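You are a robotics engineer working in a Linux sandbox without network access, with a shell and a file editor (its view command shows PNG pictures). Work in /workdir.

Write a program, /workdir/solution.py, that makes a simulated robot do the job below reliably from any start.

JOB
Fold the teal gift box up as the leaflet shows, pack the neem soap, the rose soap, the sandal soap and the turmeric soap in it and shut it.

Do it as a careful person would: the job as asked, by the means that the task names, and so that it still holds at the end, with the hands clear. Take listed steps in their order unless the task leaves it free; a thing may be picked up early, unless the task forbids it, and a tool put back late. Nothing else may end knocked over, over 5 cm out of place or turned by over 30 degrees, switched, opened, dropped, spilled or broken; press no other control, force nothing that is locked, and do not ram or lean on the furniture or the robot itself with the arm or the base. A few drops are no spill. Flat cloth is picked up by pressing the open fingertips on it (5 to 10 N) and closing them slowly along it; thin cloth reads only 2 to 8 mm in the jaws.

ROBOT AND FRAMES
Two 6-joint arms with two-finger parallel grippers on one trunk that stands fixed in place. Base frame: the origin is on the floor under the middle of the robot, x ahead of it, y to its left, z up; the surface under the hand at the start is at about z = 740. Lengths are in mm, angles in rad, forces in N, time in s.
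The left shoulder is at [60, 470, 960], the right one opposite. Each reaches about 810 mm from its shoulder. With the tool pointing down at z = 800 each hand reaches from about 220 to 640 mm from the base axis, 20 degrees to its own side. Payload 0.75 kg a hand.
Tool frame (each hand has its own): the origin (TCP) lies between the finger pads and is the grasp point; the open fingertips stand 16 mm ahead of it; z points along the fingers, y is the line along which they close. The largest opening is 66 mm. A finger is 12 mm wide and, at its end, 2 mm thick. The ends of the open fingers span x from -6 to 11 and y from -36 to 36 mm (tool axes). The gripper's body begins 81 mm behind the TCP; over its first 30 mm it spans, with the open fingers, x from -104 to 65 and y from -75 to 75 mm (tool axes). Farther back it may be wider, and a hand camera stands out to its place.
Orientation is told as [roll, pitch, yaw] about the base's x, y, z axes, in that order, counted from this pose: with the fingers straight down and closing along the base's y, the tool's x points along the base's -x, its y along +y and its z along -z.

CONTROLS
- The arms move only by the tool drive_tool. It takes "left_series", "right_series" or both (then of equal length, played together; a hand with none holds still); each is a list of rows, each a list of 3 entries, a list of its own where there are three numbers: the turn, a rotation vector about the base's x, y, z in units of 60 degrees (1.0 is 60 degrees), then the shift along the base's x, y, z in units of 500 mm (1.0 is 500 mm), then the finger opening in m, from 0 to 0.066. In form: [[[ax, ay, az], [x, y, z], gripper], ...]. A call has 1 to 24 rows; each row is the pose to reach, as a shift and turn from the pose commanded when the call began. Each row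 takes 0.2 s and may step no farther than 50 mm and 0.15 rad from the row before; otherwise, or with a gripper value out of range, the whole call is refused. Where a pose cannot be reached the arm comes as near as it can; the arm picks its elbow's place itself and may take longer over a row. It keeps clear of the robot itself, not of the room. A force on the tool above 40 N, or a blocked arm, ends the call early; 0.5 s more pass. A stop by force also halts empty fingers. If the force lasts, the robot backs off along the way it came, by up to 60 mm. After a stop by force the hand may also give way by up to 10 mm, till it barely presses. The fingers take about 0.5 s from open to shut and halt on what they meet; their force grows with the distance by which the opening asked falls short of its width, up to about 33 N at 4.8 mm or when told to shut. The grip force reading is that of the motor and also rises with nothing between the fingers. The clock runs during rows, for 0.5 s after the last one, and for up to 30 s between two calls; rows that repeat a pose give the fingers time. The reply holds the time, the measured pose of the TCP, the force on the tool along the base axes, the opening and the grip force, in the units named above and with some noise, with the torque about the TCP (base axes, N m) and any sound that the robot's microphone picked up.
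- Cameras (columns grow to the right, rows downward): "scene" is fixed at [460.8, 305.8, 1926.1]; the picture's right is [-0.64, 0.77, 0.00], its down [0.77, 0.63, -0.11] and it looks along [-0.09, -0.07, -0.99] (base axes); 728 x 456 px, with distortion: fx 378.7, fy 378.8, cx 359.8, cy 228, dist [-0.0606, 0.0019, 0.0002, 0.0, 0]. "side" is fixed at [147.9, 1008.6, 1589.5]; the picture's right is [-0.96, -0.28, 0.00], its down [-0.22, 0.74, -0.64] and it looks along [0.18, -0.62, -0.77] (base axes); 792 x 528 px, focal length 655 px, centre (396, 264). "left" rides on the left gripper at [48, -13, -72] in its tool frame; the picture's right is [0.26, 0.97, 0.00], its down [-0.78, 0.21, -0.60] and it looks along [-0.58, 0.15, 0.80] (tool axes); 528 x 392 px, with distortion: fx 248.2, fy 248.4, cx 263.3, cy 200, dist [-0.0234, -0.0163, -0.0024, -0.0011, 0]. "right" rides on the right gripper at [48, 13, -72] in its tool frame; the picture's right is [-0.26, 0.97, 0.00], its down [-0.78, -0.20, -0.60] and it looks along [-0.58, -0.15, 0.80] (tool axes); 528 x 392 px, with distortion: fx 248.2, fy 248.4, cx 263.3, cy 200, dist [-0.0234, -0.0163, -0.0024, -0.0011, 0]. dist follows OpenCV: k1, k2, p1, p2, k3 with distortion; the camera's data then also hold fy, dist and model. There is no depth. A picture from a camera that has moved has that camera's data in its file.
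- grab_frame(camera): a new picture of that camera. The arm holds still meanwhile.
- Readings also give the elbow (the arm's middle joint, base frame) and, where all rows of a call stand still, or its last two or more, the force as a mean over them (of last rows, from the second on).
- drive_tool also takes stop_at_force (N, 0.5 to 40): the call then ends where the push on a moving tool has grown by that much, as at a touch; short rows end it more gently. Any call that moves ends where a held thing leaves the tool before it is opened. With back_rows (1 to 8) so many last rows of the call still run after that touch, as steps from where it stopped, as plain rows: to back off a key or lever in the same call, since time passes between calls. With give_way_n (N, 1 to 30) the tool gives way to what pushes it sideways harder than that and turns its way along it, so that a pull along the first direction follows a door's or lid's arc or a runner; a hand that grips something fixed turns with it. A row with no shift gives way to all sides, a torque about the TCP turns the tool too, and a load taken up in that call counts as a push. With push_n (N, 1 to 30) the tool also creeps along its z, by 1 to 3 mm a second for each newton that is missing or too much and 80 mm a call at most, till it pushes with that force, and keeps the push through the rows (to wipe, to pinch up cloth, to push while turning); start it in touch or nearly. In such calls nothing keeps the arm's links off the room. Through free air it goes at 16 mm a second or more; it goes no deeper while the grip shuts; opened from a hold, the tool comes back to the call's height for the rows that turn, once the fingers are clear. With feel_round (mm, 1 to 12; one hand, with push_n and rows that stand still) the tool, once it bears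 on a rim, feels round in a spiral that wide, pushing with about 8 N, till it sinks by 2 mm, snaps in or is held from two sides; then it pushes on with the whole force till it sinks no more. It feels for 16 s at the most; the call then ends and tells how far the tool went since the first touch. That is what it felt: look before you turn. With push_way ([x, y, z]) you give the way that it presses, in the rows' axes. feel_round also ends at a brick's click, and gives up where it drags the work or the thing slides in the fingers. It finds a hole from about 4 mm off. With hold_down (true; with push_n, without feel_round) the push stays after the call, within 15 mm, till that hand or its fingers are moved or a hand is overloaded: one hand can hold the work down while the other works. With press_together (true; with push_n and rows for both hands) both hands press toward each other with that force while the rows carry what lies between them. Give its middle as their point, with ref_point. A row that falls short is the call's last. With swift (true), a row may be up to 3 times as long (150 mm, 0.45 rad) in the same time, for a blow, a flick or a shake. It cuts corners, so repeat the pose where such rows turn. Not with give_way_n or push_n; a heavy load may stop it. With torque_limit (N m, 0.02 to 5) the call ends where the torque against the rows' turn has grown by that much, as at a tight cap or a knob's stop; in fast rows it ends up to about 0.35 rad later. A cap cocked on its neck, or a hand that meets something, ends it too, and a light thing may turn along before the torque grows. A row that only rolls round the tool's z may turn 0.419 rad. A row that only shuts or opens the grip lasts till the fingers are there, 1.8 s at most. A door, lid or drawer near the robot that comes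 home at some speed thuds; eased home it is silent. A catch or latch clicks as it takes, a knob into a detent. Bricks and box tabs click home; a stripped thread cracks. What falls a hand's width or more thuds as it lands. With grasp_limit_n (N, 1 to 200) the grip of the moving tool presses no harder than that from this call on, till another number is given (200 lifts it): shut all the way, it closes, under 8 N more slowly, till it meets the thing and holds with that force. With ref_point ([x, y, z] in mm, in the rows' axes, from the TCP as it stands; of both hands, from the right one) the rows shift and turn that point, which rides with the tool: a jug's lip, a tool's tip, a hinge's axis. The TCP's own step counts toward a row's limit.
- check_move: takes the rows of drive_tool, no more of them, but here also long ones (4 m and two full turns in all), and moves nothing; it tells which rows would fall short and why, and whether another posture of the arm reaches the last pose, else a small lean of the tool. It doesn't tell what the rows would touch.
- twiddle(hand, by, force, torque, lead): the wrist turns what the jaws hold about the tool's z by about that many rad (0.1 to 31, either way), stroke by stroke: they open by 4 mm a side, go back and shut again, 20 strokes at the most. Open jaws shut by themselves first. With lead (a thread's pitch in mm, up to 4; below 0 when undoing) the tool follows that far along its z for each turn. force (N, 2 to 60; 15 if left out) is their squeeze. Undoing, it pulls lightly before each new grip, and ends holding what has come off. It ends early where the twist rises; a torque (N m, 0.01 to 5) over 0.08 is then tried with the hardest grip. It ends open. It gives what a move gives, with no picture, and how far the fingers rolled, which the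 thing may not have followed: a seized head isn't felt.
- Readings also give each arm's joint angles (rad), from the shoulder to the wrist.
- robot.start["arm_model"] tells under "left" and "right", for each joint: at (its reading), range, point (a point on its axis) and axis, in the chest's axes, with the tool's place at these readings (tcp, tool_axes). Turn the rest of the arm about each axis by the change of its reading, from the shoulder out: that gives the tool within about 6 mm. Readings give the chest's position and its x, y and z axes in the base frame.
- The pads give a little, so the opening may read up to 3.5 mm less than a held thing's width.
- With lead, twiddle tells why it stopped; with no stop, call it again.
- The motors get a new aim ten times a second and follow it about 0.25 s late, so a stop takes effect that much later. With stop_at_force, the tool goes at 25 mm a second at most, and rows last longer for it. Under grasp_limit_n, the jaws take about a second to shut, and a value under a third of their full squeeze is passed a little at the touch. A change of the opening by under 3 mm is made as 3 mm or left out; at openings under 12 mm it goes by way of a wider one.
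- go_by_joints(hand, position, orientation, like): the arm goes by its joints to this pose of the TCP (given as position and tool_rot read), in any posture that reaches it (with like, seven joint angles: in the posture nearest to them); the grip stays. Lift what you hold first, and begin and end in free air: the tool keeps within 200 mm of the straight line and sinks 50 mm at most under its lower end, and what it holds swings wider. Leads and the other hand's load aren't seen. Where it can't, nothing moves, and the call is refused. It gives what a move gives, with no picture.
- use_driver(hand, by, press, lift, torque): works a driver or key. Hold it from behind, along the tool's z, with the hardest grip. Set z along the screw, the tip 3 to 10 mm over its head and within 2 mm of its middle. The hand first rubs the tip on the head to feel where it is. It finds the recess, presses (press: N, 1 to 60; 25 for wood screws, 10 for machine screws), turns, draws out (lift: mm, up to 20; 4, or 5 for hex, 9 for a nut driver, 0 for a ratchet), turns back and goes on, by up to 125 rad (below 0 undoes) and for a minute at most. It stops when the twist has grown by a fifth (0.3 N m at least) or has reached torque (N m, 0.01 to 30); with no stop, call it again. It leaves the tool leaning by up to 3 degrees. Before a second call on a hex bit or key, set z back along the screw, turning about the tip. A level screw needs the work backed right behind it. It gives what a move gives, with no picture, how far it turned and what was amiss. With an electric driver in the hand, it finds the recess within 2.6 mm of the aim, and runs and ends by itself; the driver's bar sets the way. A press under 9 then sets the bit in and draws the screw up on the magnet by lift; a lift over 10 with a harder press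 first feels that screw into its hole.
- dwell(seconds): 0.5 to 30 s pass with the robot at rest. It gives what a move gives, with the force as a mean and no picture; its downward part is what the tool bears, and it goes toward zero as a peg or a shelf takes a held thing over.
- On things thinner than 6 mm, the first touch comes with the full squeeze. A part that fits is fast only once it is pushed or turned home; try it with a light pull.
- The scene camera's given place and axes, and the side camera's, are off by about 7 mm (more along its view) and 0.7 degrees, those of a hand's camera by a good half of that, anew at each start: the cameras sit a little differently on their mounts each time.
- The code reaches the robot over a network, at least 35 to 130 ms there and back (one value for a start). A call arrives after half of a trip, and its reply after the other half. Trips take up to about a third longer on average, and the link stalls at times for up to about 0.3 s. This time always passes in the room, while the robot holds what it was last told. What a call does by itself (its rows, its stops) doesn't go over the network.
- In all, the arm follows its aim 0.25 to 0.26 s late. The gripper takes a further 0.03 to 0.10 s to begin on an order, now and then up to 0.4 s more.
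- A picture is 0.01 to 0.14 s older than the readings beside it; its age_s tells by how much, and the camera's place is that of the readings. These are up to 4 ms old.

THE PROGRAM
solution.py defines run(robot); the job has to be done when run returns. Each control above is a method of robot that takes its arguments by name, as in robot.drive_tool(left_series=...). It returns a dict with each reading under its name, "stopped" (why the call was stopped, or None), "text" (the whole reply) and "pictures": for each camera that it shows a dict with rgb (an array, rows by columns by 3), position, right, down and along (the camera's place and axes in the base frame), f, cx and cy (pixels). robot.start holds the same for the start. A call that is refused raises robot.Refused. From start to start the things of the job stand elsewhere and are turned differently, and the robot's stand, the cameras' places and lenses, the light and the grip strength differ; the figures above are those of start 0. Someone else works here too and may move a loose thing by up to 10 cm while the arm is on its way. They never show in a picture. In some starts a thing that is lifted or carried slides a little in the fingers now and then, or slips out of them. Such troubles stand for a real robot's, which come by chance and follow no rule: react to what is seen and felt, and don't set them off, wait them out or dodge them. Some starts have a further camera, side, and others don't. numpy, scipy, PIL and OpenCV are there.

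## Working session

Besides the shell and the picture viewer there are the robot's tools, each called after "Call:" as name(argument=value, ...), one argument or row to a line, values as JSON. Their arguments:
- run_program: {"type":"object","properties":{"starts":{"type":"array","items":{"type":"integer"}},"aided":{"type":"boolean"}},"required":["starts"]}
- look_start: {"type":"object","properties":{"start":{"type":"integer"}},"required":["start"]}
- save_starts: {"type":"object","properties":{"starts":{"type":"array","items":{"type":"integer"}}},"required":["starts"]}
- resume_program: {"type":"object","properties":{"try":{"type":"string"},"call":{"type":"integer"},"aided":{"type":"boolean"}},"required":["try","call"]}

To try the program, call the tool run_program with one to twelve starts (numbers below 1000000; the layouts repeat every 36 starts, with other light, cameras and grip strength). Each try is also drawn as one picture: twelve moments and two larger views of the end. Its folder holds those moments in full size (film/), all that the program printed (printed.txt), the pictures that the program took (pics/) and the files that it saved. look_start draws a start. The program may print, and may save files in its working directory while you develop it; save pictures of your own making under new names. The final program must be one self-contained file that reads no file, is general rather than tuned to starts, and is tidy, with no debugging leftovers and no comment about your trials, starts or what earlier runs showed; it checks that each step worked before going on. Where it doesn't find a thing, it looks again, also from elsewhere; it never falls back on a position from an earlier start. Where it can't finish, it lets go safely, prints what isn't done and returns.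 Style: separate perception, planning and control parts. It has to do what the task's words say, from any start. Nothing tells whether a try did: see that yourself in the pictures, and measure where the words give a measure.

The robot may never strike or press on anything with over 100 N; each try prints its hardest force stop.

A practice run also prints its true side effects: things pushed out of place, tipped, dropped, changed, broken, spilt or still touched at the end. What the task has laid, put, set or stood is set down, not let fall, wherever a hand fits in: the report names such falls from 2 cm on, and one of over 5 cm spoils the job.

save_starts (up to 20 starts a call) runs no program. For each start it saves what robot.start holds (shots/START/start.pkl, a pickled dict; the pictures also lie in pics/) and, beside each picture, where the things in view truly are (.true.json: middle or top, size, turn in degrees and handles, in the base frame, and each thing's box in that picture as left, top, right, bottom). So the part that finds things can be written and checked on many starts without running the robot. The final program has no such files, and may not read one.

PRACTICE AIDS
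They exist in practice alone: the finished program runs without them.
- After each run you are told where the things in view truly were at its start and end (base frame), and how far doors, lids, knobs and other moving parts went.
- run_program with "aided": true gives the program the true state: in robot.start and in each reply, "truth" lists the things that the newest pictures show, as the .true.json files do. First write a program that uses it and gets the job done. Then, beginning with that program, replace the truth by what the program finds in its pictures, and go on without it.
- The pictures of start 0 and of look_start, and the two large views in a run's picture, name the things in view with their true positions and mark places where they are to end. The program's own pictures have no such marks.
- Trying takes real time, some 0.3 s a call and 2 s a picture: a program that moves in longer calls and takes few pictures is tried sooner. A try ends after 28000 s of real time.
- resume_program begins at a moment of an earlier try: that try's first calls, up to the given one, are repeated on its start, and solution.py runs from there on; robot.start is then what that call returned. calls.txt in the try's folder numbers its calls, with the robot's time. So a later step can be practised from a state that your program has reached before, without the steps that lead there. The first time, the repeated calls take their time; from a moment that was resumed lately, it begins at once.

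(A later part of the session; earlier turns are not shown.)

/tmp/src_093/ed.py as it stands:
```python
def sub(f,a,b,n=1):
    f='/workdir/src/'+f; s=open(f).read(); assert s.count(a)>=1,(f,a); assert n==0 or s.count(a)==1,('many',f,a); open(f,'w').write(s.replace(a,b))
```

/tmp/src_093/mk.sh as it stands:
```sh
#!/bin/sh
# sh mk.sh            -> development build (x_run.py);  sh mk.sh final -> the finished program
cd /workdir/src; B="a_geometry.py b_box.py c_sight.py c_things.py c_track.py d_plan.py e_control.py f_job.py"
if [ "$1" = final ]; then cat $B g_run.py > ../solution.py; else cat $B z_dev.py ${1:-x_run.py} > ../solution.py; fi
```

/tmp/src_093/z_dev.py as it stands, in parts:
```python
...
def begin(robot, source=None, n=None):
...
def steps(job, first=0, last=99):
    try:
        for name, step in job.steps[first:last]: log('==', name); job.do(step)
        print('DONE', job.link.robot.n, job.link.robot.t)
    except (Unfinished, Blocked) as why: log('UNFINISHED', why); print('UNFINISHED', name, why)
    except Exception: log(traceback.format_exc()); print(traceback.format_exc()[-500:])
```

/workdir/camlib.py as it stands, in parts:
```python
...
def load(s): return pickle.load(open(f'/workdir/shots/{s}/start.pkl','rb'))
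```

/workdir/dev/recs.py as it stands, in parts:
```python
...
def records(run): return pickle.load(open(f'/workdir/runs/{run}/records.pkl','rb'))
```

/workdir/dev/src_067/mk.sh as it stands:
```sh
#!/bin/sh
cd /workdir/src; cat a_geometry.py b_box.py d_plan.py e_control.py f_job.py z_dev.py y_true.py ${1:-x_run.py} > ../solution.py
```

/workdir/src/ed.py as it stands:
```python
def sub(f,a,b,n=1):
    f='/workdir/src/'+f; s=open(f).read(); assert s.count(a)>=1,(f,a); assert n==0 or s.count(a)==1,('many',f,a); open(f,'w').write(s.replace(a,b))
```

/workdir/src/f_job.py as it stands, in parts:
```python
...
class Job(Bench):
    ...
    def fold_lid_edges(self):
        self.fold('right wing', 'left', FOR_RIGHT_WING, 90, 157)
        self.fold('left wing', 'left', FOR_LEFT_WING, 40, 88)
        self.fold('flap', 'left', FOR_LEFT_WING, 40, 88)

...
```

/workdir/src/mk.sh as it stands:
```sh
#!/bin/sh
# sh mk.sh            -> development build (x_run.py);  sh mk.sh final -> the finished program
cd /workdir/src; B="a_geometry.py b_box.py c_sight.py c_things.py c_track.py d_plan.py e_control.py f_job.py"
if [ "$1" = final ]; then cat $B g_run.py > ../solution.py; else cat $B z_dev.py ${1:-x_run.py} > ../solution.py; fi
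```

```bash
cd /workdir/src; cat a_geometry.py b_box.py
```

```text
"""Fold the teal gift box as the leaflet shows, pack the four soaps in it and shut it.

Parts: geometry, the model of the box, perception, planning, arm control, and the job itself.
Lengths are in mm, forces in N, joint angles in rad, all other angles in degrees.
"""
from collections import namedtuple
from contextlib import suppress
from functools import partial

import cv2
import numpy as np
from scipy.spatial.transform import Rotation


class Unfinished(Exception):
    """A step cannot be done."""


# ======================================================================================
# Geometry
# ======================================================================================

X, Y, UP = np.eye(3)
TABLE = 740.0


def vec(*values):
    return np.array(values, float)


def sin(degrees):
    return np.sin(np.radians(degrees))


def cos(degrees):
    return np.cos(np.radians(degrees))


def unit(v):
    return np.asarray(v, float) / np.linalg.norm(v)


def turn(axis, degrees):
    """Rotation matrix (or matrices) about a unit axis."""
    x, y, z = axis
    cross = np.array([[0, -z, y], [z, 0, -x], [-y, x, 0]])
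    angle = np.asarray(degrees, float)[..., None, None]
    return np.eye(3) + sin(angle) * cross + (1 - cos(angle)) * (cross @ cross)


def turn_between(a, b):
    """Rotation vector that takes the axes a to the axes b."""
    return Rotation.from_matrix(b @ a.T).as_rotvec()


def axes(z, y):
    """Tool axes with the fingers along z, closing as nearly along y as they can."""
    z = unit(z)
    y = unit(y - z * (y @ z))
    return np.array([np.cross(y, z), y, z]).T


def place(pose, points):
    """Points of a thing that lies at pose (x, y, yaw; or many such), in the base frame."""
    pose = np.asarray(pose, float)
    origin = np.concatenate([pose[..., :2], np.full(pose.shape[:-1] + (1,), TABLE)], -1)
    if np.ndim(points) == 2:
        origin = origin[..., None, :]
    return origin + np.asarray(points, float) @ np.swapaxes(turn(UP, pose[..., 2]), -1, -2)


def rectangle(length, width, z=0.0):
    return np.array([[-1, -1, 0], [1, -1, 0], [1, 1, 0], [-1, 1, 0]]) * vec(length, width, 0) / 2 + UP * z


def outside(points, pose, size):
    """How far points lie outside a rectangle at a pose (or at many, one to each row of points)."""
    pose = np.asarray(pose, float)
    local = (points - place(pose, np.zeros((1, 3)))) @ turn(UP, pose[..., 2])
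    return (np.abs(local[..., :2]) - size[:2] / 2).max(-1)


def through(keys, count):
    """The keys, with each step from one to the next cut into so many."""
    return [np.asarray(keys[0], float)] + [stop for a, b in zip(keys, keys[1:]) for stop in np.linspace(a, b, count + 1)[1:]]


def along_outline(corners, step):
    """Points round a polygon, at most step apart."""
    return np.concatenate([np.linspace(a, b, int(np.linalg.norm(b - a) / step) + 1, endpoint=False)
                           for a, b in zip(corners, np.roll(corners, -1, 0))])


class Way(namedtuple('Way', 'p R gap push', defaults=[np.zeros(3)])):
    """A pose of a hand, its opening, and the force that its fingertips are to exert."""

    def shifted(self, by):
        return Way(self.p + by, self.R, self.gap)

    def backed(self, distance):
        return self.shifted(-self.R[:, 2] * distance)

    def opened(self, gap):
        return self._replace(gap=gap)

    def placed(self, pose):
        R = turn(UP, pose[2])
        return Way(place(pose, self.p), R @ self.R, self.gap, R @ self.push)


def ways_between(a, b, step, spin, jaw=100.0):
    """From one way straight to another, by at most so many mm, rad and mm of opening (and 8 N) at a time."""
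    rotation = turn_between(a.R, b.R)
    count = int(max(np.linalg.norm(b.p - a.p) / step, np.linalg.norm(rotation) / spin,
                    abs(b.gap - a.gap) / jaw, np.linalg.norm(b.push - a.push) / 8)) + 1
    return [Way(a.p + (b.p - a.p) * t, Rotation.from_rotvec(rotation * t).as_matrix() @ a.R,
                a.gap + (b.gap - a.gap) * t, a.push + (b.push - a.push) * t) for t in np.linspace(0, 1, count + 1)[1:]]


TIP = vec(4.5, 0, 16)   # middle of the fingertips' ends in the tool frame
TIP_WIDTH, TIP_THICKNESS, WIDEST = 11.0, 2.5, 66.0


def tips_at(point, R, gap, across=0.0, push=(0, 0, 0), lowest=False):
    """The way with the fingertips' end (so far across the jaws; or its lowest corner) at a point."""
    corner = -TIP_WIDTH / 2 * np.clip(R[2, 0] / 0.05, -1, 1) if lowest else 0.0
    return Way(point - R @ (TIP + vec(corner, across, 0)), R, gap, vec(*push))


# ---- Kinematics of the arms

SHOULDER = {'left': vec(60, 470, 960), 'right': vec(60, -470, 960)}
OTHER = {'left': 'right', 'right': 'left'}
JOINT_SIGNS = {'left': vec(-1, 1, 1, -1, 1, -1), 'right': np.ones(6)}
JOINT_LOW = vec(-3.054, -1.815, 0.035, -3.054, -1.833, -3.054)
JOINT_HIGH = vec(3.054, 1.222, 3.107, 3.054, 2.199, 3.054)
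UPPER_ARM, UPPER_ARM_BEND, FOREARM, HAND = 305.85, 0.1963, 300.0, 199.7
FINGERS_DOWN = np.diag([-1.0, 1, -1])
FLANGE = np.array([[0, 0, 1.0], [0, 1, 0], [-1, 0, 0]])
PLATFORM_FRONT, PLATFORM_UNDERSIDE, PLATFORM_TOP = 183.0, 785.0, 830.0


def joint(axis, angle):
    return turn(axis, np.degrees(angle))


def chain(side, q):
    """TCP, tool axes, and a point and the direction of each joint's axis."""
    shoulder, waist = SHOULDER[side], joint(UP, q[0])
    elbow = shoulder + waist @ joint(Y, q[1] + UPPER_ARM_BEND) @ UP * UPPER_ARM
    forearm = waist @ joint(Y, q[1] + q[2] - np.pi / 2)
    wrist = elbow + forearm[:, 0] * FOREARM
    rolled = forearm @ joint(X, q[3])
    R = rolled @ joint(Y, q[4]) @ joint(X, q[5]) @ FLANGE
    points = np.array([shoulder, shoulder, elbow, wrist, wrist, wrist])
    directions = np.array([UP, waist[:, 1], waist[:, 1], forearm[:, 0], rolled[:, 1], R[:, 2]])
    return wrist + R[:, 2] * HAND, R, points, directions


def forward(side, q):
    return chain(side, q)[:2]


def inverse(side, p, R):
    """Joint angles for one pose or many; nan where the arm is too short."""
    wrist = p - R[..., 2] * HAND - SHOULDER[side]
    out, distance = np.hypot(wrist[..., 0], wrist[..., 1]), np.linalg.norm(wrist, axis=-1)
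    with np.errstate(invalid='ignore'):
        at_shoulder = np.arccos((UPPER_ARM ** 2 + distance ** 2 - FOREARM ** 2) / (2 * UPPER_ARM * distance))
        at_elbow = np.arccos((UPPER_ARM ** 2 + FOREARM ** 2 - distance ** 2) / (2 * UPPER_ARM * FOREARM))
    q0 = np.arctan2(wrist[..., 1], wrist[..., 0])
    q1 = np.arctan2(out, wrist[..., 2]) - at_shoulder - UPPER_ARM_BEND
    q2 = np.pi - at_elbow + UPPER_ARM_BEND
    M = np.swapaxes(joint(UP, q0) @ joint(Y, q1 + q2 - np.pi / 2), -1, -2) @ R @ FLANGE.T
    return np.stack([q0, q1, q2, np.arctan2(M[..., 1, 0], -M[..., 2, 0]), np.arccos(np.clip(M[..., 0, 0], -1, 1)),
                     np.arctan2(M[..., 0, 1], M[..., 0, 2])], -1)


class Flaws:
    """How an arm differs from its drawing: the errors of its six joint readings (mrad),
    and of its shoulder's place (mm) and tilt (mrad)."""

    def __init__(self, side, errors=np.zeros(11)):
        self.side, self.offsets = side, errors[:6] / 1000
        self.shoulder, self.tilt = SHOULDER[side] + errors[6:9], cv2.Rodrigues(np.r_[errors[9:], 0] / 1000)[0]

    def forward(self, q):
        p, R = forward(self.side, q + self.offsets)
        return self.shoulder + self.tilt @ (p - SHOULDER[self.side]), self.tilt @ R

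    def inverse(self, p, R):
        return inverse(self.side, SHOULDER[self.side] + (p - self.shoulder) @ self.tilt, self.tilt.T @ R) - self.offsets


def joint_margin(q):
    return np.nan_to_num(np.minimum(q - JOINT_LOW, JOINT_HIGH - q).min(-1), nan=-1.0)


def block(xs, ys, zs):
    return np.array([[x, y, z] for x in xs for y in ys for z in zs], float)


# Rail, two cameras and wrist of a gripper, in its tool frame.
HAND_BLOCKS = [block((-37, 25), (-75, 75), (-103, -72)), block((25, 62), (-28, 28), (-93, -73)),
               block((-114, -37), (-22, 22), (-145, -96)), block((-35, 35), (-40, 40), (-230, -103))]


def hand_points(gap):
    fingers = [block((-half, half), (-gap / 2 - thick, gap / 2 + thick), [z])
               for z, half, thick in ((10, 15, 17), (-20, 17, 21), (-50, 27, 26))]
    return np.concatenate(HAND_BLOCKS + fingers)


# ======================================================================================
# The box: u (x) points from the base to the lid, v (y) to the left, z up from the table
# ======================================================================================

CARD = 2.8
Panel = namedtuple('Panel', 'parent hinge outward outline')   # as it lies in the flat blank


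def cut_blank():
    def flat(points):
        return np.array([[u, v, CARD / 2] for u, v in points])

    def both_halves(points):
        return flat(points + [(u, -v) for u, v in reversed(points)])

    def across(parent, u, half):
        return Panel(parent, vec(u, 0, CARD / 2), X * np.sign(u), both_halves(half))

    panels = {
        'base': Panel(None, None, None, both_halves([(-66.5, 101.5), (66.4, 101.5)])),
        'front wall': across('base', -66.5, [(-66.5, 101.5), (-115.2, 101.5)]),
        'wall top': across('front wall', -115.2, [(-115.2, 99.3), (-121.7, 99.3)]),
        'inner wall': across('wall top', -121.7, [(-121.7, 99.3), (-167, 96.5), (-167, 73), (-170.2, 71),
                                                  (-170.2, 41), (-167, 39)]),
        'back wall': across('base', 66.4, [(66.4, 101.5), (114.4, 101.5)]),
        'lid': across('back wall', 114.4, [(114.4, 97.2), (237.5, 97.2)]),
        'flap': across('lid', 237.5, [(237.5, 92), (276.5, 81)]),
    }
    for name, s in (('left', 1), ('right', -1)):
        def beside(parent, hinge, outward, points):
            return Panel(parent, vec(hinge[0], s * hinge[1], CARD / 2), outward, flat([(u, s * v) for u, v in points]))

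        panels[name + ' side'] = beside('base', (0, 101.5), s * Y,
                                        [(-63.5, 101.5), (-63.5, 149.7), (63, 149.7), (63, 101.5)])
        panels[name + ' front ear'] = beside(name + ' side', (-63.5, 126), -X,
                                             [(-63.5, 104.5), (-122, 104.5), (-122, 138), (-104, 148), (-63.5, 148)])
        panels[name + ' back ear'] = beside(name + ' side', (63, 126), X,
                                            [(63, 104.5), (118, 104.5), (118, 138), (100, 148), (63, 148)])
        panels[name + ' wing'] = beside('lid', (188, 97.2), s * Y, [(120.5, 97.2), (125, 112.5), (140, 126),
                                                                    (163, 137.5), (214, 137.5), (229.5, 97.2)])
    return panels


PANELS = cut_blank()
CREASES = [name for name in PANELS if name != 'base']
SOAP = vec(70, 40, 21)
TRAY, TRAY_FLOOR = vec(190, 220, 14), 4.0


def panel_frames(angles):
    """For each panel, (R, t) that take its points from the flat blank to their folded place."""
    frames = {'base': (np.eye(3), np.zeros(3))}
    for name in CREASES:
        panel = PANELS[name]
        R, t = frames[panel.parent]
        fold = turn(np.cross(panel.outward, UP), angles[name])
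        frames[name] = R @ fold, t + R @ (panel.hinge - fold @ panel.hinge)
    return frames


def footprint(angles, names=tuple(PANELS)):
    """Points along the edges of the panels."""
    return np.concatenate([along_outline(PANELS[name].outline, 40) @ R.T + t
                           for name, (R, t) in panel_frames(angles).items() if name in names])


def depth(name):
    """How far a panel reaches from its crease."""
    panel = PANELS[name]
    return 45.3 if name == 'inner wall' else ((panel.outline - panel.hinge) @ panel.outward).max()
```

```bash
cd /workdir/src; cat > x_lid.py <<'EOF'
def run(robot):
    job = begin(robot, '093_start11', 614)
    steps(job, 6, 8)
EOF
sh mk.sh x_lid.py
```

```text
(no output)
```

Call:
resume_program(
  try="093_start11",
  call=614,
  aided=true,
)

```text
start 11: the program ran to its end; ended at 1856 s after 243 calls; force stops 1, the hardest at 40 N; side effects: soap dish was pushed out of place; picture: runs/095_start11/film.png
truly, at the start (base frame, mm): teal gift box middle [308.0, 143.0, 741.0], turned -101.0 degrees; neem soap middle [352.0, -230.0, 754.0], turned 102.0 degrees; teal gift box inside top [310.0, 143.0, 743.0], turned -101.0 degrees; rose soap middle [435.0, -217.0, 754.0], turned 97.0 degrees; sandal soap middle [336.0, -127.0, 754.0], turned 95.0 degrees; turmeric soap middle [419.0, -115.0, 754.0], turned 101.0 degrees; teal gift box back wall middle [397.0, 125.0, 741.0], turned to -0.0 degrees (shut 90.0, open 0.0); teal gift box lid middle [481.0, 108.0, 741.0], turned to -0.0 degrees (shut 90.0, open 0.0); teal gift box left back ear middle [421.0, 248.0, 741.0], turned to 0.0 degrees (shut 90.0, open 0.0); teal gift box left lid wing middle [507.0, 220.0, 741.0], turned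 to 0.0 degrees (shut 90.0, open 0.0); teal gift box left side middle [333.0, 266.0, 741.0], turned to 0.0 degrees (shut 90.0, open 0.0); teal gift box right back ear middle [372.0, 2.0, 741.0], turned to 0.0 degrees (shut 90.0, open 0.0); teal gift box right lid wing middle [461.0, -5.0, 741.0], turned to 0.0 degrees (shut 90.0, open 0.0); teal gift box right side middle [283.0, 20.0, 741.0], turned to 0.0 degrees (shut 90.0, open 0.0); teal gift box lid flap middle [561.0, 92.0, 741.0], turned to 0.0 degrees (shut 90.0, open 0.0); teal gift box front wall middle [219.0, 161.0, 741.0], turned to -0.0 degrees (shut 90.0, open 0.0)
truly, at the end (base frame, mm): teal gift box middle [409.0, -36.0, 741.0], turned 1.0 degrees; neem soap middle [363.0, -38.0, 753.0], turned 3.0 degrees; teal gift box inside top [409.0, -34.0, 743.0], turned 1.0 degrees; rose soap middle [449.0, -40.0, 753.0], turned -179.0 degrees; sandal soap middle [370.0, 4.0, 753.0], turned -175.0 degrees; turmeric soap middle [451.0, 2.0, 753.0], turned 177.0 degrees; guest soap tray middle [512.0, -282.0, 747.0], turned 8.0 degrees; teal gift box wall top middle [411.0, -99.0, 789.0], turned to 94.4 degrees (shut 90.0, open 0.0); teal gift box front wall middle [411.0, -103.0, 766.0], turned to 89.4 degrees (shut 90.0, open 0.0); teal gift box inner wall middle [411.0, -95.0, 765.0], turned to 84.8 degrees (shut 90.0, open 0.0); teal gift box lid flap middle [406.0, 88.0, 908.0], turned to 63.9 degrees (shut 90.0, open 0.0); teal gift box right side middle [511.0, -33.0, 766.0], turned to 89.8 degrees (shut 90.0, open 0.0); teal gift box left lid wing middle [301.0, 66.0, 844.0], turned to 59.3 degrees (shut 90.0, open 0.0); box leaflet middle [527.0, 615.0, 873.0], turned -90.0 degrees; teal gift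 box lid middle [406.0, 82.0, 836.0], turned to 22.9 degrees (shut 90.0, open 0.0); teal gift box left side middle [308.0, -38.0, 766.0], turned to 89.8 degrees (shut 90.0, open 0.0)
truly, parts that move: teal gift box back wall turns from 90 (shut) to 0 (open) degrees: -0 at the start, -0 to 90.7 on the way, 48.6 at the end; teal gift box lid turns from 90 (shut) to 0 (open) degrees: -0 at the start, -0 to 45.6 on the way, 22.9 at the end; teal gift box left back ear turns from 90 (shut) to 0 (open) degrees: 0 at the start, 0 to 94.7 on the way, 86.7 at the end; teal gift box left lid wing turns from 90 (shut) to 0 (open) degrees: 0 at the start, 0 to 101.7 on the way, 59.3 at the end; teal gift box left side turns from 90 (shut) to 0 (open) degrees: 0 at the start, 0 to 89.8 on the way, 89.8 at the end; teal gift box right back ear turns from 90 (shut) to 0 (open) degrees: 0 at the start, 0 to 90.9 on the way, 86.7 at the end; teal gift box right lid wing turns from 90 (shut) to 0 (open) degrees: 0 at the start, 0 to 83.1 on the way, 76.8 at the end; teal gift box right side turns from 90 (shut) to 0 (open) degrees: 0 at the start, 0 to 89.9 on the way, 89.8 at the end
UNFINISHED shutting the lid the lid does not stay shut
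```

```bash
cd /workdir; cat runs/095_start11/log.txt | cut -c1-200
```

```text
== shutting the lid
  close_lid
   blocked in close_lid a wing has caught on a side
  free_hands
636 t1322 look [358  -3 103] e [-2.5  2.  -0.3] 267/10  fw=84(89) wt=70(94) bw=44 l=23(19) f=49(51) lw=51(55) rw=82(81) 3.7s
  close_lid
  tuck_flap
  !! 653 ['l'] stopped in row 4 (left hand): the force on the tool passed its limit a [] [ 3 -1  0]
   blocked in tuck_flap stopped in row 4 (left hand): the force on the too
   blocked in close_lid stopped in row 4 (left hand): the force on the too
  free_hands
660 t1379 look [410 -43 136] e [-2.1  1.  -0.2] 315/3  wt=70(94) bw=51 l=20 f=65(64) lbe=80(87) lw=56(56) rw=82(80) 4.3s
  carry [400. -10.  90.]
   pinch 2.0 32.7
673 t1411 look [398 -10  90] e [-1.3  1.6 -0.2] 255/2  fw=84(89) wt=70(94) 1.3s
  close_lid
   blocked in close_lid a wing has caught on a side
  free_hands
695 t1464 look [403 -29  93] e [-1.7  0.6  0.3] 243/2  wt=70(94) bw=50 l=21(23) f=66(64) lw=57(56) rw=81 3.8s
  close_lid
   blocked in close_lid a wing has caught on a side
  free_hands
719 t1520 look [409 -47  95] e [-2.1  0.7 -0.4] 250/2  fw=84(89) wt=70(94) bw=50 l=21(23) f=67(64) lw=58(57) rw=80 3.8s
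  close_lid
   blocked in close_lid a wing has caught on a side
  free_hands
743 t1576 look [412 -63 100] e [-2.1  1.2  0. ] 240/2  fw=84(89) wt=69(94) bw=51 l=19 f=63(64) lbe=80(87) lw=59 rw=79 4.1s
  carry [400. -10.  90.]
   pinch 2.0 33.4
756 t1610 look [399 -13  89] e [-1.7  1.6  0.1] 250/12  wt=69(94) 1.2s
  close_lid
   blocked in close_lid a wing has caught on a side
  free_hands
778 t1662 look [404 -30  92] e [-2.5  1.6 -0.1] 251/1  fw=84(89) wt=69(94) bw=49 l=22(23) f=60(64) lw=61(58) rw=77 3.7s
  close_lid
   blocked in close_lid a wing has caught on a side
  free_hands
800 t1716 look [408 -47  96] e [-2.2  2.   0.2] 233/2  fw=84(89) wt=69(94) bw=50 l=21(23) f=61(64) lw=60(58) rw=78 3.6s
  close_lid
   blocked in close_lid a wing has caught on a side
  free_hands
822 t1771 look [411 -62 101] e [-1.7  1.  -0.3] 240/9  wt=69(94) bw=50 l=21(23) f=56(64) lbe=80(87) lw=59 rw=78 3.2s
  carry [400. -10.  90.]
   pinch 2.0 33.0
835 t1803 look [400 -12  89] e [-1.   1.2 -0.1] 251/8  fw=84(89) wt=69(94) f=56(64) 1.3s
  close_lid
   blocked in close_lid a wing has caught on a side
  free_hands
857 t1855 look [406 -33  91] e [-1.6  1.6 -0.1] 242/0  fw=84(89) wt=69(94) bw=50 l=21(23) f=58(64) lw=61(59) rw=78 3.9s
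UNFINISHED the lid does not stay shut
```

View /workdir/runs/095_start11/film.png

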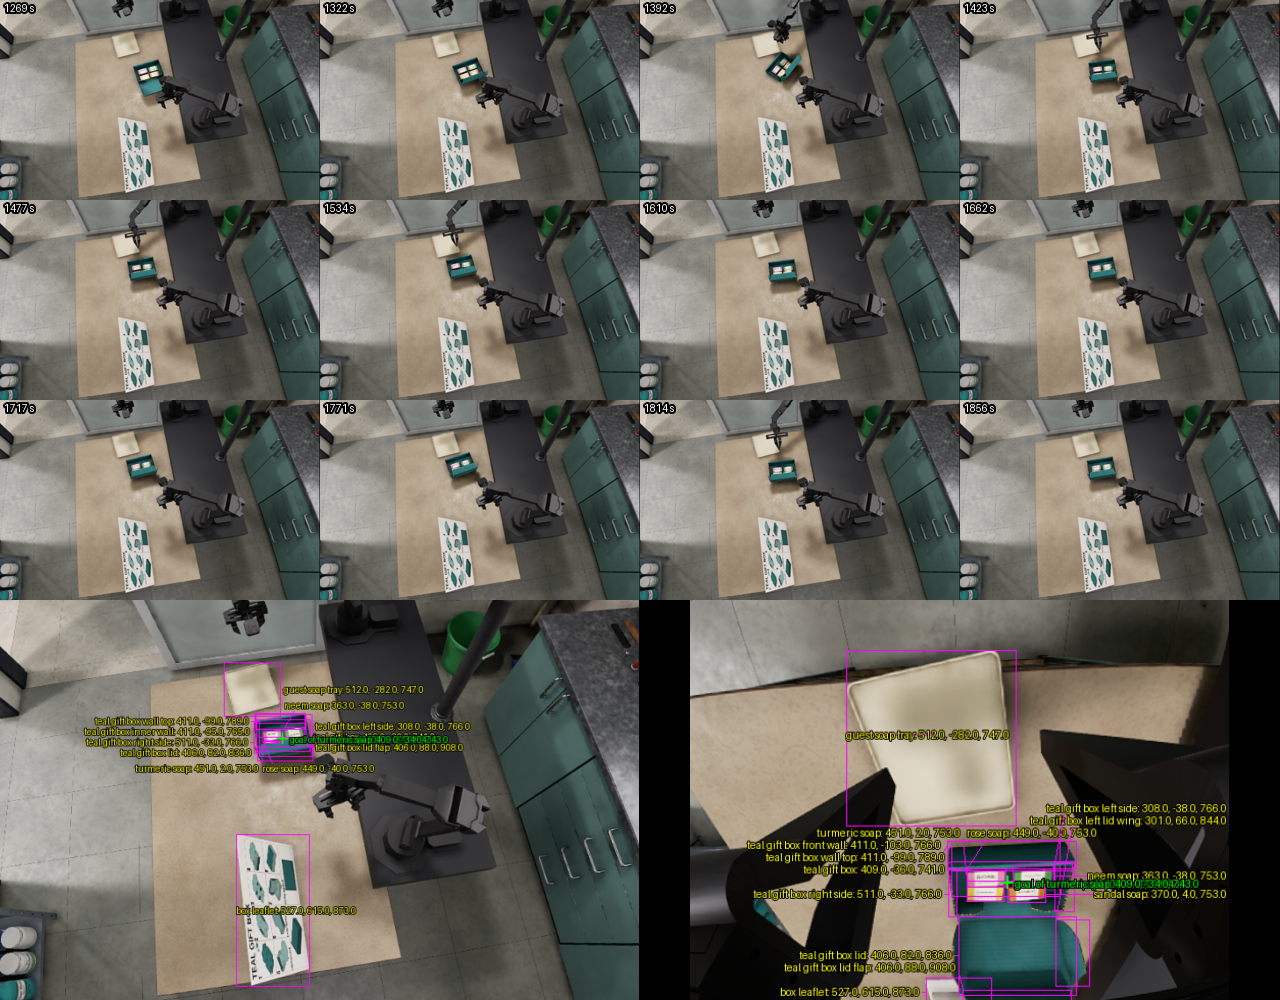

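```bash
cd /workdir; for r in runs/093_*; do echo "== $r"; awk '/== folding the wings/{f=1} /== packing/{f=0} f' $r/log.txt | grep -v touch | grep -v slack | awk '/lw=/{exit} {print}' | cut -c1-150 | grep -E "rw=|widths" | sed -e 's/.*rw=/rw=/' | tr '\n' ' '; echo;  awk '/== shutting/{f=1} f' $r/log.txt | grep -o "rw=[0-9()]*" | tr '\n' ' '; echo; done
```

```text
== runs/093_start1
   widths 45.1/47 g4.4 F29 rw=34(34) 1.2s    widths 12.0/13 g0.1 F16 rw=91(91) 1.1s    widths 43.9/44 g3.3 F27 
rw=90(91) rw=90(89) rw=90(89) 
== runs/093_start11
   widths 42.0/45 g0.0 F23 rw=25(24) 1.2s    widths 10.9/12 g0.0 F18 rw=84(83) 1.2s    widths 43.9/44 g5.5 F28 
rw=83(80) rw=80(78) rw=73(66) rw=83(83) rw=86 rw=84(83) rw=84 rw=85 rw=86 
== runs/093_start12
   widths 44.1/46 g5.8 F24 rw=31(33) 1.1s    widths 12.8/13 g0.0 F18 rw=87(87) 1.2s    widths 43.8/44 g0.6 F29 
rw=88(88) rw=90(88) 
== runs/093_start13
   widths 43.6/43 g5.1 F25 rw=33(32) 1.3s    widths 13.2/13 g0.0 F19 rw=86(87) 1.2s    widths 44.0/44 g4.6 F27 
rw=90(88) rw=90(88) 
== runs/093_start15
   widths 41.4/44 g0.1 F26 rw=24(24) 1.3s    widths 11.1/12 g0.1 F22 rw=79(79) 1.2s    widths 13.7/15 g0.0 F23 rw=90(90) 1.2s    widths 42.5/45 g0.0 F24 
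rw=90(90) rw=90(90) 
== runs/093_start17
   widths 42.4/45 g0.0 F24 rw=19(19) 1.1s    widths 10.6/11 g0.4 F14 rw=83(84) 1.2s    widths 14.2/15 g0.2 F19 rw=90(90) 1.1s    widths 42.2/42 g6.7 F25 
rw=90(90) rw=90 
== runs/093_start2
   widths 45.1/46 g0.1 F26 rw=32(34) 1.1s    widths 11.2/13 g0.0 F23 rw=92(92) 1.1s    widths 44.2/44 g2.3 F27 
rw=90(92) rw=90(92) 
== runs/093_start4
   widths 44.5/46 g2.8 F24 rw=34(33) 1.2s    widths 12.5/13 g0.0 F17 rw=83(82) 1.4s    widths 13.4/15 g0.1 F19 rw=89(88) 1.0s    widths 40.6/44 g0.0 F24 
rw=90(88) rw=90(88) 
== runs/093_start6
   widths 43.9/44 g3.6 F23 rw=30(33) 1.0s    widths 11.9/13 g0.0 F21 rw=93(91) 1.1s    widths 43.9/43 g4.7 F27 
rw=90(91) rw=90(91) 
== runs/093_start8
   widths 41.5/44 g0.0 F22 rw=24(25) 1.0s    widths 11.0/12 g0.0 F19 rw=84(84) 1.3s    widths 14.2/15 g0.1 F23 rw=89(91) 1.1s    widths 44.4/45 g4.1 F27 
rw=89(91) rw=82(91) 
```

```bash
cd /workdir; cat > /tmp/rw.py <<'EOF'
import pickle,glob,numpy as np,sys
for r in sorted(glob.glob('/workdir/runs/09[0-3]_*')):
    try: mounts,recs=pickle.load(open(r+'/records.pkl','rb'))
    except Exception as e: continue
    out=[]
    for x in recs:
        t=x['th'].get('teal gift box right lid wing')
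        if t and t['now']>60: out.append(round(t['now']))
    o=[a for a,b in zip(out,[None]+out) if a!=b]
    print(r[-12:],o)
EOF
python3 /tmp/rw.py
```

```text
/090_start10 []
/091_start19 []
/092_start19 [89]
s/093_start1 [91, 89]
/093_start11 [83, 80, 78, 66, 83, 82]
/093_start12 [87, 88]
/093_start13 [87, 88]
/093_start15 [79, 90]
/093_start17 [84, 90]
s/093_start2 [92]
s/093_start4 [82, 88]
s/093_start6 [91]
s/093_start8 [84, 91]
```

```bash
cd /workdir/src; PYTHONPATH=. python3 - <<'EOF'
from ed import sub
sub('f_job.py', "FOR_RIGHT_WING, 90, 157)", "FOR_RIGHT_WING, 90, 160)")
EOF
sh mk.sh
```

```text
(no output)
```

Call:
run_program(
  starts=[3,5,9,14,18,20,21,23,24,25,26,27],
  aided=true,
)

```text
start 3: the program ran to its end; ended at 1580 s after 720 calls; force stops 0; side effects: none; picture: runs/096_start3/film.png
truly, at the start (base frame, mm): teal gift box middle [389.0, 271.0, 741.0], turned -87.0 degrees; neem soap middle [533.0, -25.0, 754.0], turned -24.0 degrees; teal gift box inside top [390.0, 271.0, 743.0], turned -87.0 degrees; rose soap middle [495.0, -100.0, 754.0], turned -29.0 degrees; sandal soap middle [626.0, -71.0, 754.0], turned -31.0 degrees; turmeric soap middle [588.0, -146.0, 754.0], turned -25.0 degrees; teal gift box right front ear middle [303.0, 140.0, 741.0], turned to -0.0 degrees (shut 90.0, open 0.0); teal gift box front wall middle [298.0, 266.0, 741.0], turned to -0.0 degrees (shut 90.0, open 0.0); teal gift box right side middle [395.0, 145.0, 741.0], turned to 0.0 degrees (shut 90.0, open 0.0); teal gift box wall top middle [271.0, 264.0, 741.0], turned to -0.0 degrees (shut 90.0, open 0.0); teal gift box inner wall middle [244.0, 263.0, 741.0], turned to -0.0 degrees (shut 90.0, open 0.0);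 teal gift box right back ear middle [485.0, 150.0, 741.0], turned to 0.0 degrees (shut 90.0, open 0.0); teal gift box back wall middle [479.0, 275.0, 741.0], turned to -0.0 degrees (shut 90.0, open 0.0); teal gift box left front ear middle [290.0, 391.0, 741.0], turned to -0.0 degrees (shut 90.0, open 0.0); teal gift box left side middle [382.0, 396.0, 741.0], turned to 0.0 degrees (shut 90.0, open 0.0); teal gift box right lid wing middle [573.0, 165.0, 741.0], turned to 0.0 degrees (shut 90.0, open 0.0)
truly, at the end (base frame, mm): teal gift box middle [340.0, -36.0, 741.0], turned -19.0 degrees; neem soap middle [296.0, -38.0, 753.0], turned -20.0 degrees; teal gift box inside top [341.0, -34.0, 743.0], turned -19.0 degrees; rose soap middle [372.0, -67.0, 753.0], turned 162.0 degrees; sandal soap middle [310.0, 10.0, 753.0], turned 162.0 degrees; turmeric soap middle [391.0, -18.0, 753.0], turned 161.0 degrees; teal gift box right front ear middle [388.0, -119.0, 766.0], turned to 89.6 degrees (shut 90.0, open 0.0); teal gift box wall top middle [320.0, -96.0, 789.0], turned to 93.5 degrees (shut 90.0, open 0.0); teal gift box right side middle [436.0, -69.0, 766.0], turned to 89.6 degrees (shut 90.0, open 0.0); teal gift box right lid wing middle [434.0, -63.0, 771.0], turned to 88.7 degrees (shut 90.0, open 0.0); teal gift box front wall middle [319.0, -99.0, 766.0], turned to 89.4 degrees (shut 90.0, open 0.0); teal gift box inner wall middle [321.0, -92.0, 766.0], turned to 85.7 degrees (shut 90.0, open 0.0); teal gift box lid flap middle [322.0, -88.0, 769.0], turned to 86.8 degrees (shut 90.0, open 0.0); guest soap tray middle [568.0, -82.0, 747.0], turned -118.0 degrees; teal gift box lid middle [343.0, -29.0, 789.0], turned to 92.8 degrees (shut 90.0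, open 0.0); teal gift box left front ear middle [252.0, -72.0, 765.0], turned to 89.6 degrees (shut 90.0, open 0.0)
truly, parts that move: teal gift box right front ear turns from 90 (shut) to 0 (open) degrees: -0 at the start, -25 to 147.3 on the way, 89.6 at the end; teal gift box front wall turns from 90 (shut) to 0 (open) degrees: -0 at the start, -2.1 to 90.6 on the way, 89.4 at the end; teal gift box right side turns from 90 (shut) to 0 (open) degrees: 0 at the start, 0 to 145.1 on the way, 89.6 at the end; teal gift box wall top turns from 90 (shut) to 0 (open) degrees: -0 at the start, -0.1 to 103.9 on the way, 93.5 at the end; teal gift box inner wall turns from 90 (shut) to 0 (open) degrees: -0 at the start, -2 to 109.6 on the way, 85.7 at the end; teal gift box right back ear turns from 90 (shut) to 0 (open) degrees: 0 at the start, -25 to 147.4 on the way, 89.4 at the end; teal gift box back wall turns from 90 (shut) to 0 (open) degrees: -0 at the start, -2 to 90.1 on the way, 87.4 at the end; teal gift box left front ear turns from 90 (shut) to 0 (open) degrees: -0 at the start, -31.6 to 151.3 on the way, 89.6 at the end
DONE 720 1579.6

start 5: the program ran to its end; ended at 1452 s after 683 calls; force stops 2, the hardest at 43 N; side effects: none; picture: runs/096_start5/film.png
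truly, at the start (base frame, mm): teal gift box middle [331.0, 87.0, 741.0], turned -78.0 degrees; neem soap middle [501.0, -264.0, 754.0], turned 170.0 degrees; teal gift box inside top [333.0, 87.0, 743.0], turned -78.0 degrees; rose soap middle [520.0, -182.0, 754.0], turned 165.0 degrees; sandal soap middle [400.0, -241.0, 754.0], turned 163.0 degrees; turmeric soap middle [418.0, -159.0, 754.0], turned 169.0 degrees; teal gift box right side middle [357.0, -36.0, 741.0], turned to 0.0 degrees (shut 90.0, open 0.0); teal gift box back wall middle [420.0, 106.0, 741.0], turned to -0.0 degrees (shut 90.0, open 0.0); teal gift box right back ear middle [445.0, -17.0, 741.0], turned to 0.0 degrees (shut 90.0, open 0.0); teal gift box front wall middle [242.0, 68.0, 741.0], turned to -0.0 degrees (shut 90.0, open 0.0); teal gift box right front ear middle [267.0, -55.0, 741.0], turned to -0.0 degrees (shut 90.0, open 0.0); teal gift box wall top middle [216.0, 63.0, 741.0], turned to -0.0 degrees (shut 90.0, open 0.0); guest soap tray middle [460.0, -211.0, 747.0], turned 77.0 degrees; teal gift box lid middle [504.0, 124.0, 741.0], turned to -0.0 degrees (shut 90.0, open 0.0); teal gift box inner wall middle [189.0, 57.0, 741.0], turned to -0.0 degrees (shut 90.0, open 0.0); teal gift box left side middle [305.0, 210.0, 741.0], turned to 0.0 degrees (shut 90.0, open 0.0)
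truly, at the end (base frame, mm): teal gift box middle [364.0, 9.0, 741.0], turned 5.0 degrees; neem soap middle [321.0, -7.0, 753.0], turned -176.0 degrees; teal gift box inside top [364.0, 11.0, 743.0], turned 5.0 degrees; rose soap middle [408.0, -2.0, 753.0], turned 4.0 degrees; sandal soap middle [323.0, 45.0, 753.0], turned 3.0 degrees; turmeric soap middle [404.0, 51.0, 753.0], turned 6.0 degrees; guest soap tray middle [463.0, -212.0, 747.0], turned 77.0 degrees; teal gift box wall top middle [369.0, -54.0, 789.0], turned to 93.3 degrees (shut 90.0, open 0.0); teal gift box right front ear middle [441.0, -48.0, 766.0], turned to 89.6 degrees (shut 90.0, open 0.0); teal gift box front wall middle [370.0, -57.0, 766.0], turned to 89.4 degrees (shut 90.0, open 0.0); teal gift box inner wall middle [369.0, -50.0, 766.0], turned to 86.6 degrees (shut 90.0, open 0.0); teal gift box lid flap middle [369.0, -46.0, 769.0], turned to 85.8 degrees (shut 90.0, open 0.0); teal gift box left front ear middle [297.0, -60.0, 766.0], turned to 89.6 degrees (shut 90.0, open 0.0); box leaflet middle [565.0, 580.0, 873.0], turned -90.0 degrees; teal gift box lid middle [363.0, 16.0, 789.0], turned to 93.1 degrees (shut 90.0, open 0.0); teal gift box right side middle [465.0, 18.0, 766.0], turned to 89.9 degrees (shut 90.0, open 0.0)
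truly, parts that move: teal gift box right side turns from 90 (shut) to 0 (open) degrees: 0 at the start, 0 to 146.1 on the way, 89.9 at the end; teal gift box back wall turns from 90 (shut) to 0 (open) degrees: -0 at the start, -0.5 to 90.1 on the way, 87.4 at the end; teal gift box right back ear turns from 90 (shut) to 0 (open) degrees: 0 at the start, -27.3 to 148.7 on the way, 89.4 at the end; teal gift box front wall turns from 90 (shut) to 0 (open) degrees: -0 at the start, -2.6 to 90.6 on the way, 89.4 at the end; teal gift box right front ear turns from 90 (shut) to 0 (open) degrees: -0 at the start, -27.3 to 148 on the way, 89.6 at the end; teal gift box wall top turns from 90 (shut) to 0 (open) degrees: -0 at the start, -0.1 to 107.9 on the way, 93.3 at the end; teal gift box lid turns from 90 (shut) to 0 (open) degrees: -0 at the start, -0 to 93.1 on the way, 93.1 at the end; teal gift box inner wall turns from 90 (shut) to 0 (open) degrees: -0 at the start, -2.1 to 111.3 on the way, 86.6 at the end
DONE 683 1451.4

start 9: the program ran to its end; ended at 1516 s after 721 calls; force stops 0; side effects: none; picture: runs/096_start9/film.png
truly, at the start (base frame, mm): teal gift box middle [342.0, 49.0, 741.0], turned -95.0 degrees; neem soap middle [480.0, -239.0, 754.0], turned -100.0 degrees; teal gift box inside top [344.0, 49.0, 743.0], turned -95.0 degrees; rose soap middle [399.0, -220.0, 754.0], turned -105.0 degrees; sandal soap middle [457.0, -340.0, 754.0], turned -107.0 degrees; turmeric soap middle [375.0, -321.0, 754.0], turned -101.0 degrees; teal gift box back wall middle [433.0, 41.0, 741.0], turned to 0.0 degrees (shut 90.0, open 0.0); guest soap tray middle [428.0, -280.0, 747.0], turned 167.0 degrees; teal gift box right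 side middle [331.0, -76.0, 741.0], turned to 0.0 degrees (shut 90.0, open 0.0); teal gift box front wall middle [252.0, 56.0, 741.0], turned to -0.0 degrees (shut 90.0, open 0.0); teal gift box right back ear middle [421.0, -84.0, 741.0], turned to 0.0 degrees (shut 90.0, open 0.0); teal gift box wall top middle [224.0, 59.0, 741.0], turned to -0.0 degrees (shut 90.0, open 0.0); teal gift box right front ear middle [239.0, -68.0, 741.0], turned to -0.0 degrees (shut 90.0, open 0.0); teal gift box left side middle [353.0, 174.0, 741.0], turned to -0.0 degrees (shut 90.0, open 0.0); teal gift box inner wall middle [198.0, 61.0, 741.0], turned to 0.0 degrees (shut 90.0, open 0.0); teal gift box lid middle [518.0, 34.0, 741.0], turned to 0.0 degrees (shut 90.0, open 0.0)
truly, at the end (base frame, mm): teal gift box middle [358.0, 11.0, 741.0], turned 5.0 degrees; neem soap middle [319.0, -10.0, 753.0], turned -175.0 degrees; teal gift box inside top [358.0, 12.0, 743.0], turned 5.0 degrees; rose soap middle [397.0, -4.0, 753.0], turned 5.0 degrees; sandal soap middle [313.0, 39.0, 753.0], turned 5.0 degrees; turmeric soap middle [394.0, 48.0, 753.0], turned 6.0 degrees; guest soap tray middle [431.0, -287.0, 747.0], turned 166.0 degrees; teal gift box wall top middle [363.0, -53.0, 789.0], turned to 91.9 degrees (shut 90.0, open 0.0); teal gift box right front ear middle [435.0, -46.0, 766.0], turned to 89.6 degrees (shut 90.0, open 0.0); teal gift box front wall middle [364.0, -56.0, 766.0], turned to 89.4 degrees (shut 90.0, open 0.0); teal gift box inner wall middle [363.0, -49.0, 766.0], turned to 87.2 degrees (shut 90.0, open 0.0); teal gift box lid flap middle [363.0, -44.0, 769.0], turned to 86.8 degrees (shut 90.0, open 0.0); box leaflet middle [581.0, 515.0, 873.0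], turned -89.0 degrees; teal gift box left front ear middle [291.0, -59.0, 766.0], turned to 89.6 degrees (shut 90.0, open 0.0); teal gift box right side middle [459.0, 20.0, 766.0], turned to 89.9 degrees (shut 90.0, open 0.0); teal gift box right lid wing middle [453.0, 24.0, 771.0], turned to 91.7 degrees (shut 90.0, open 0.0)
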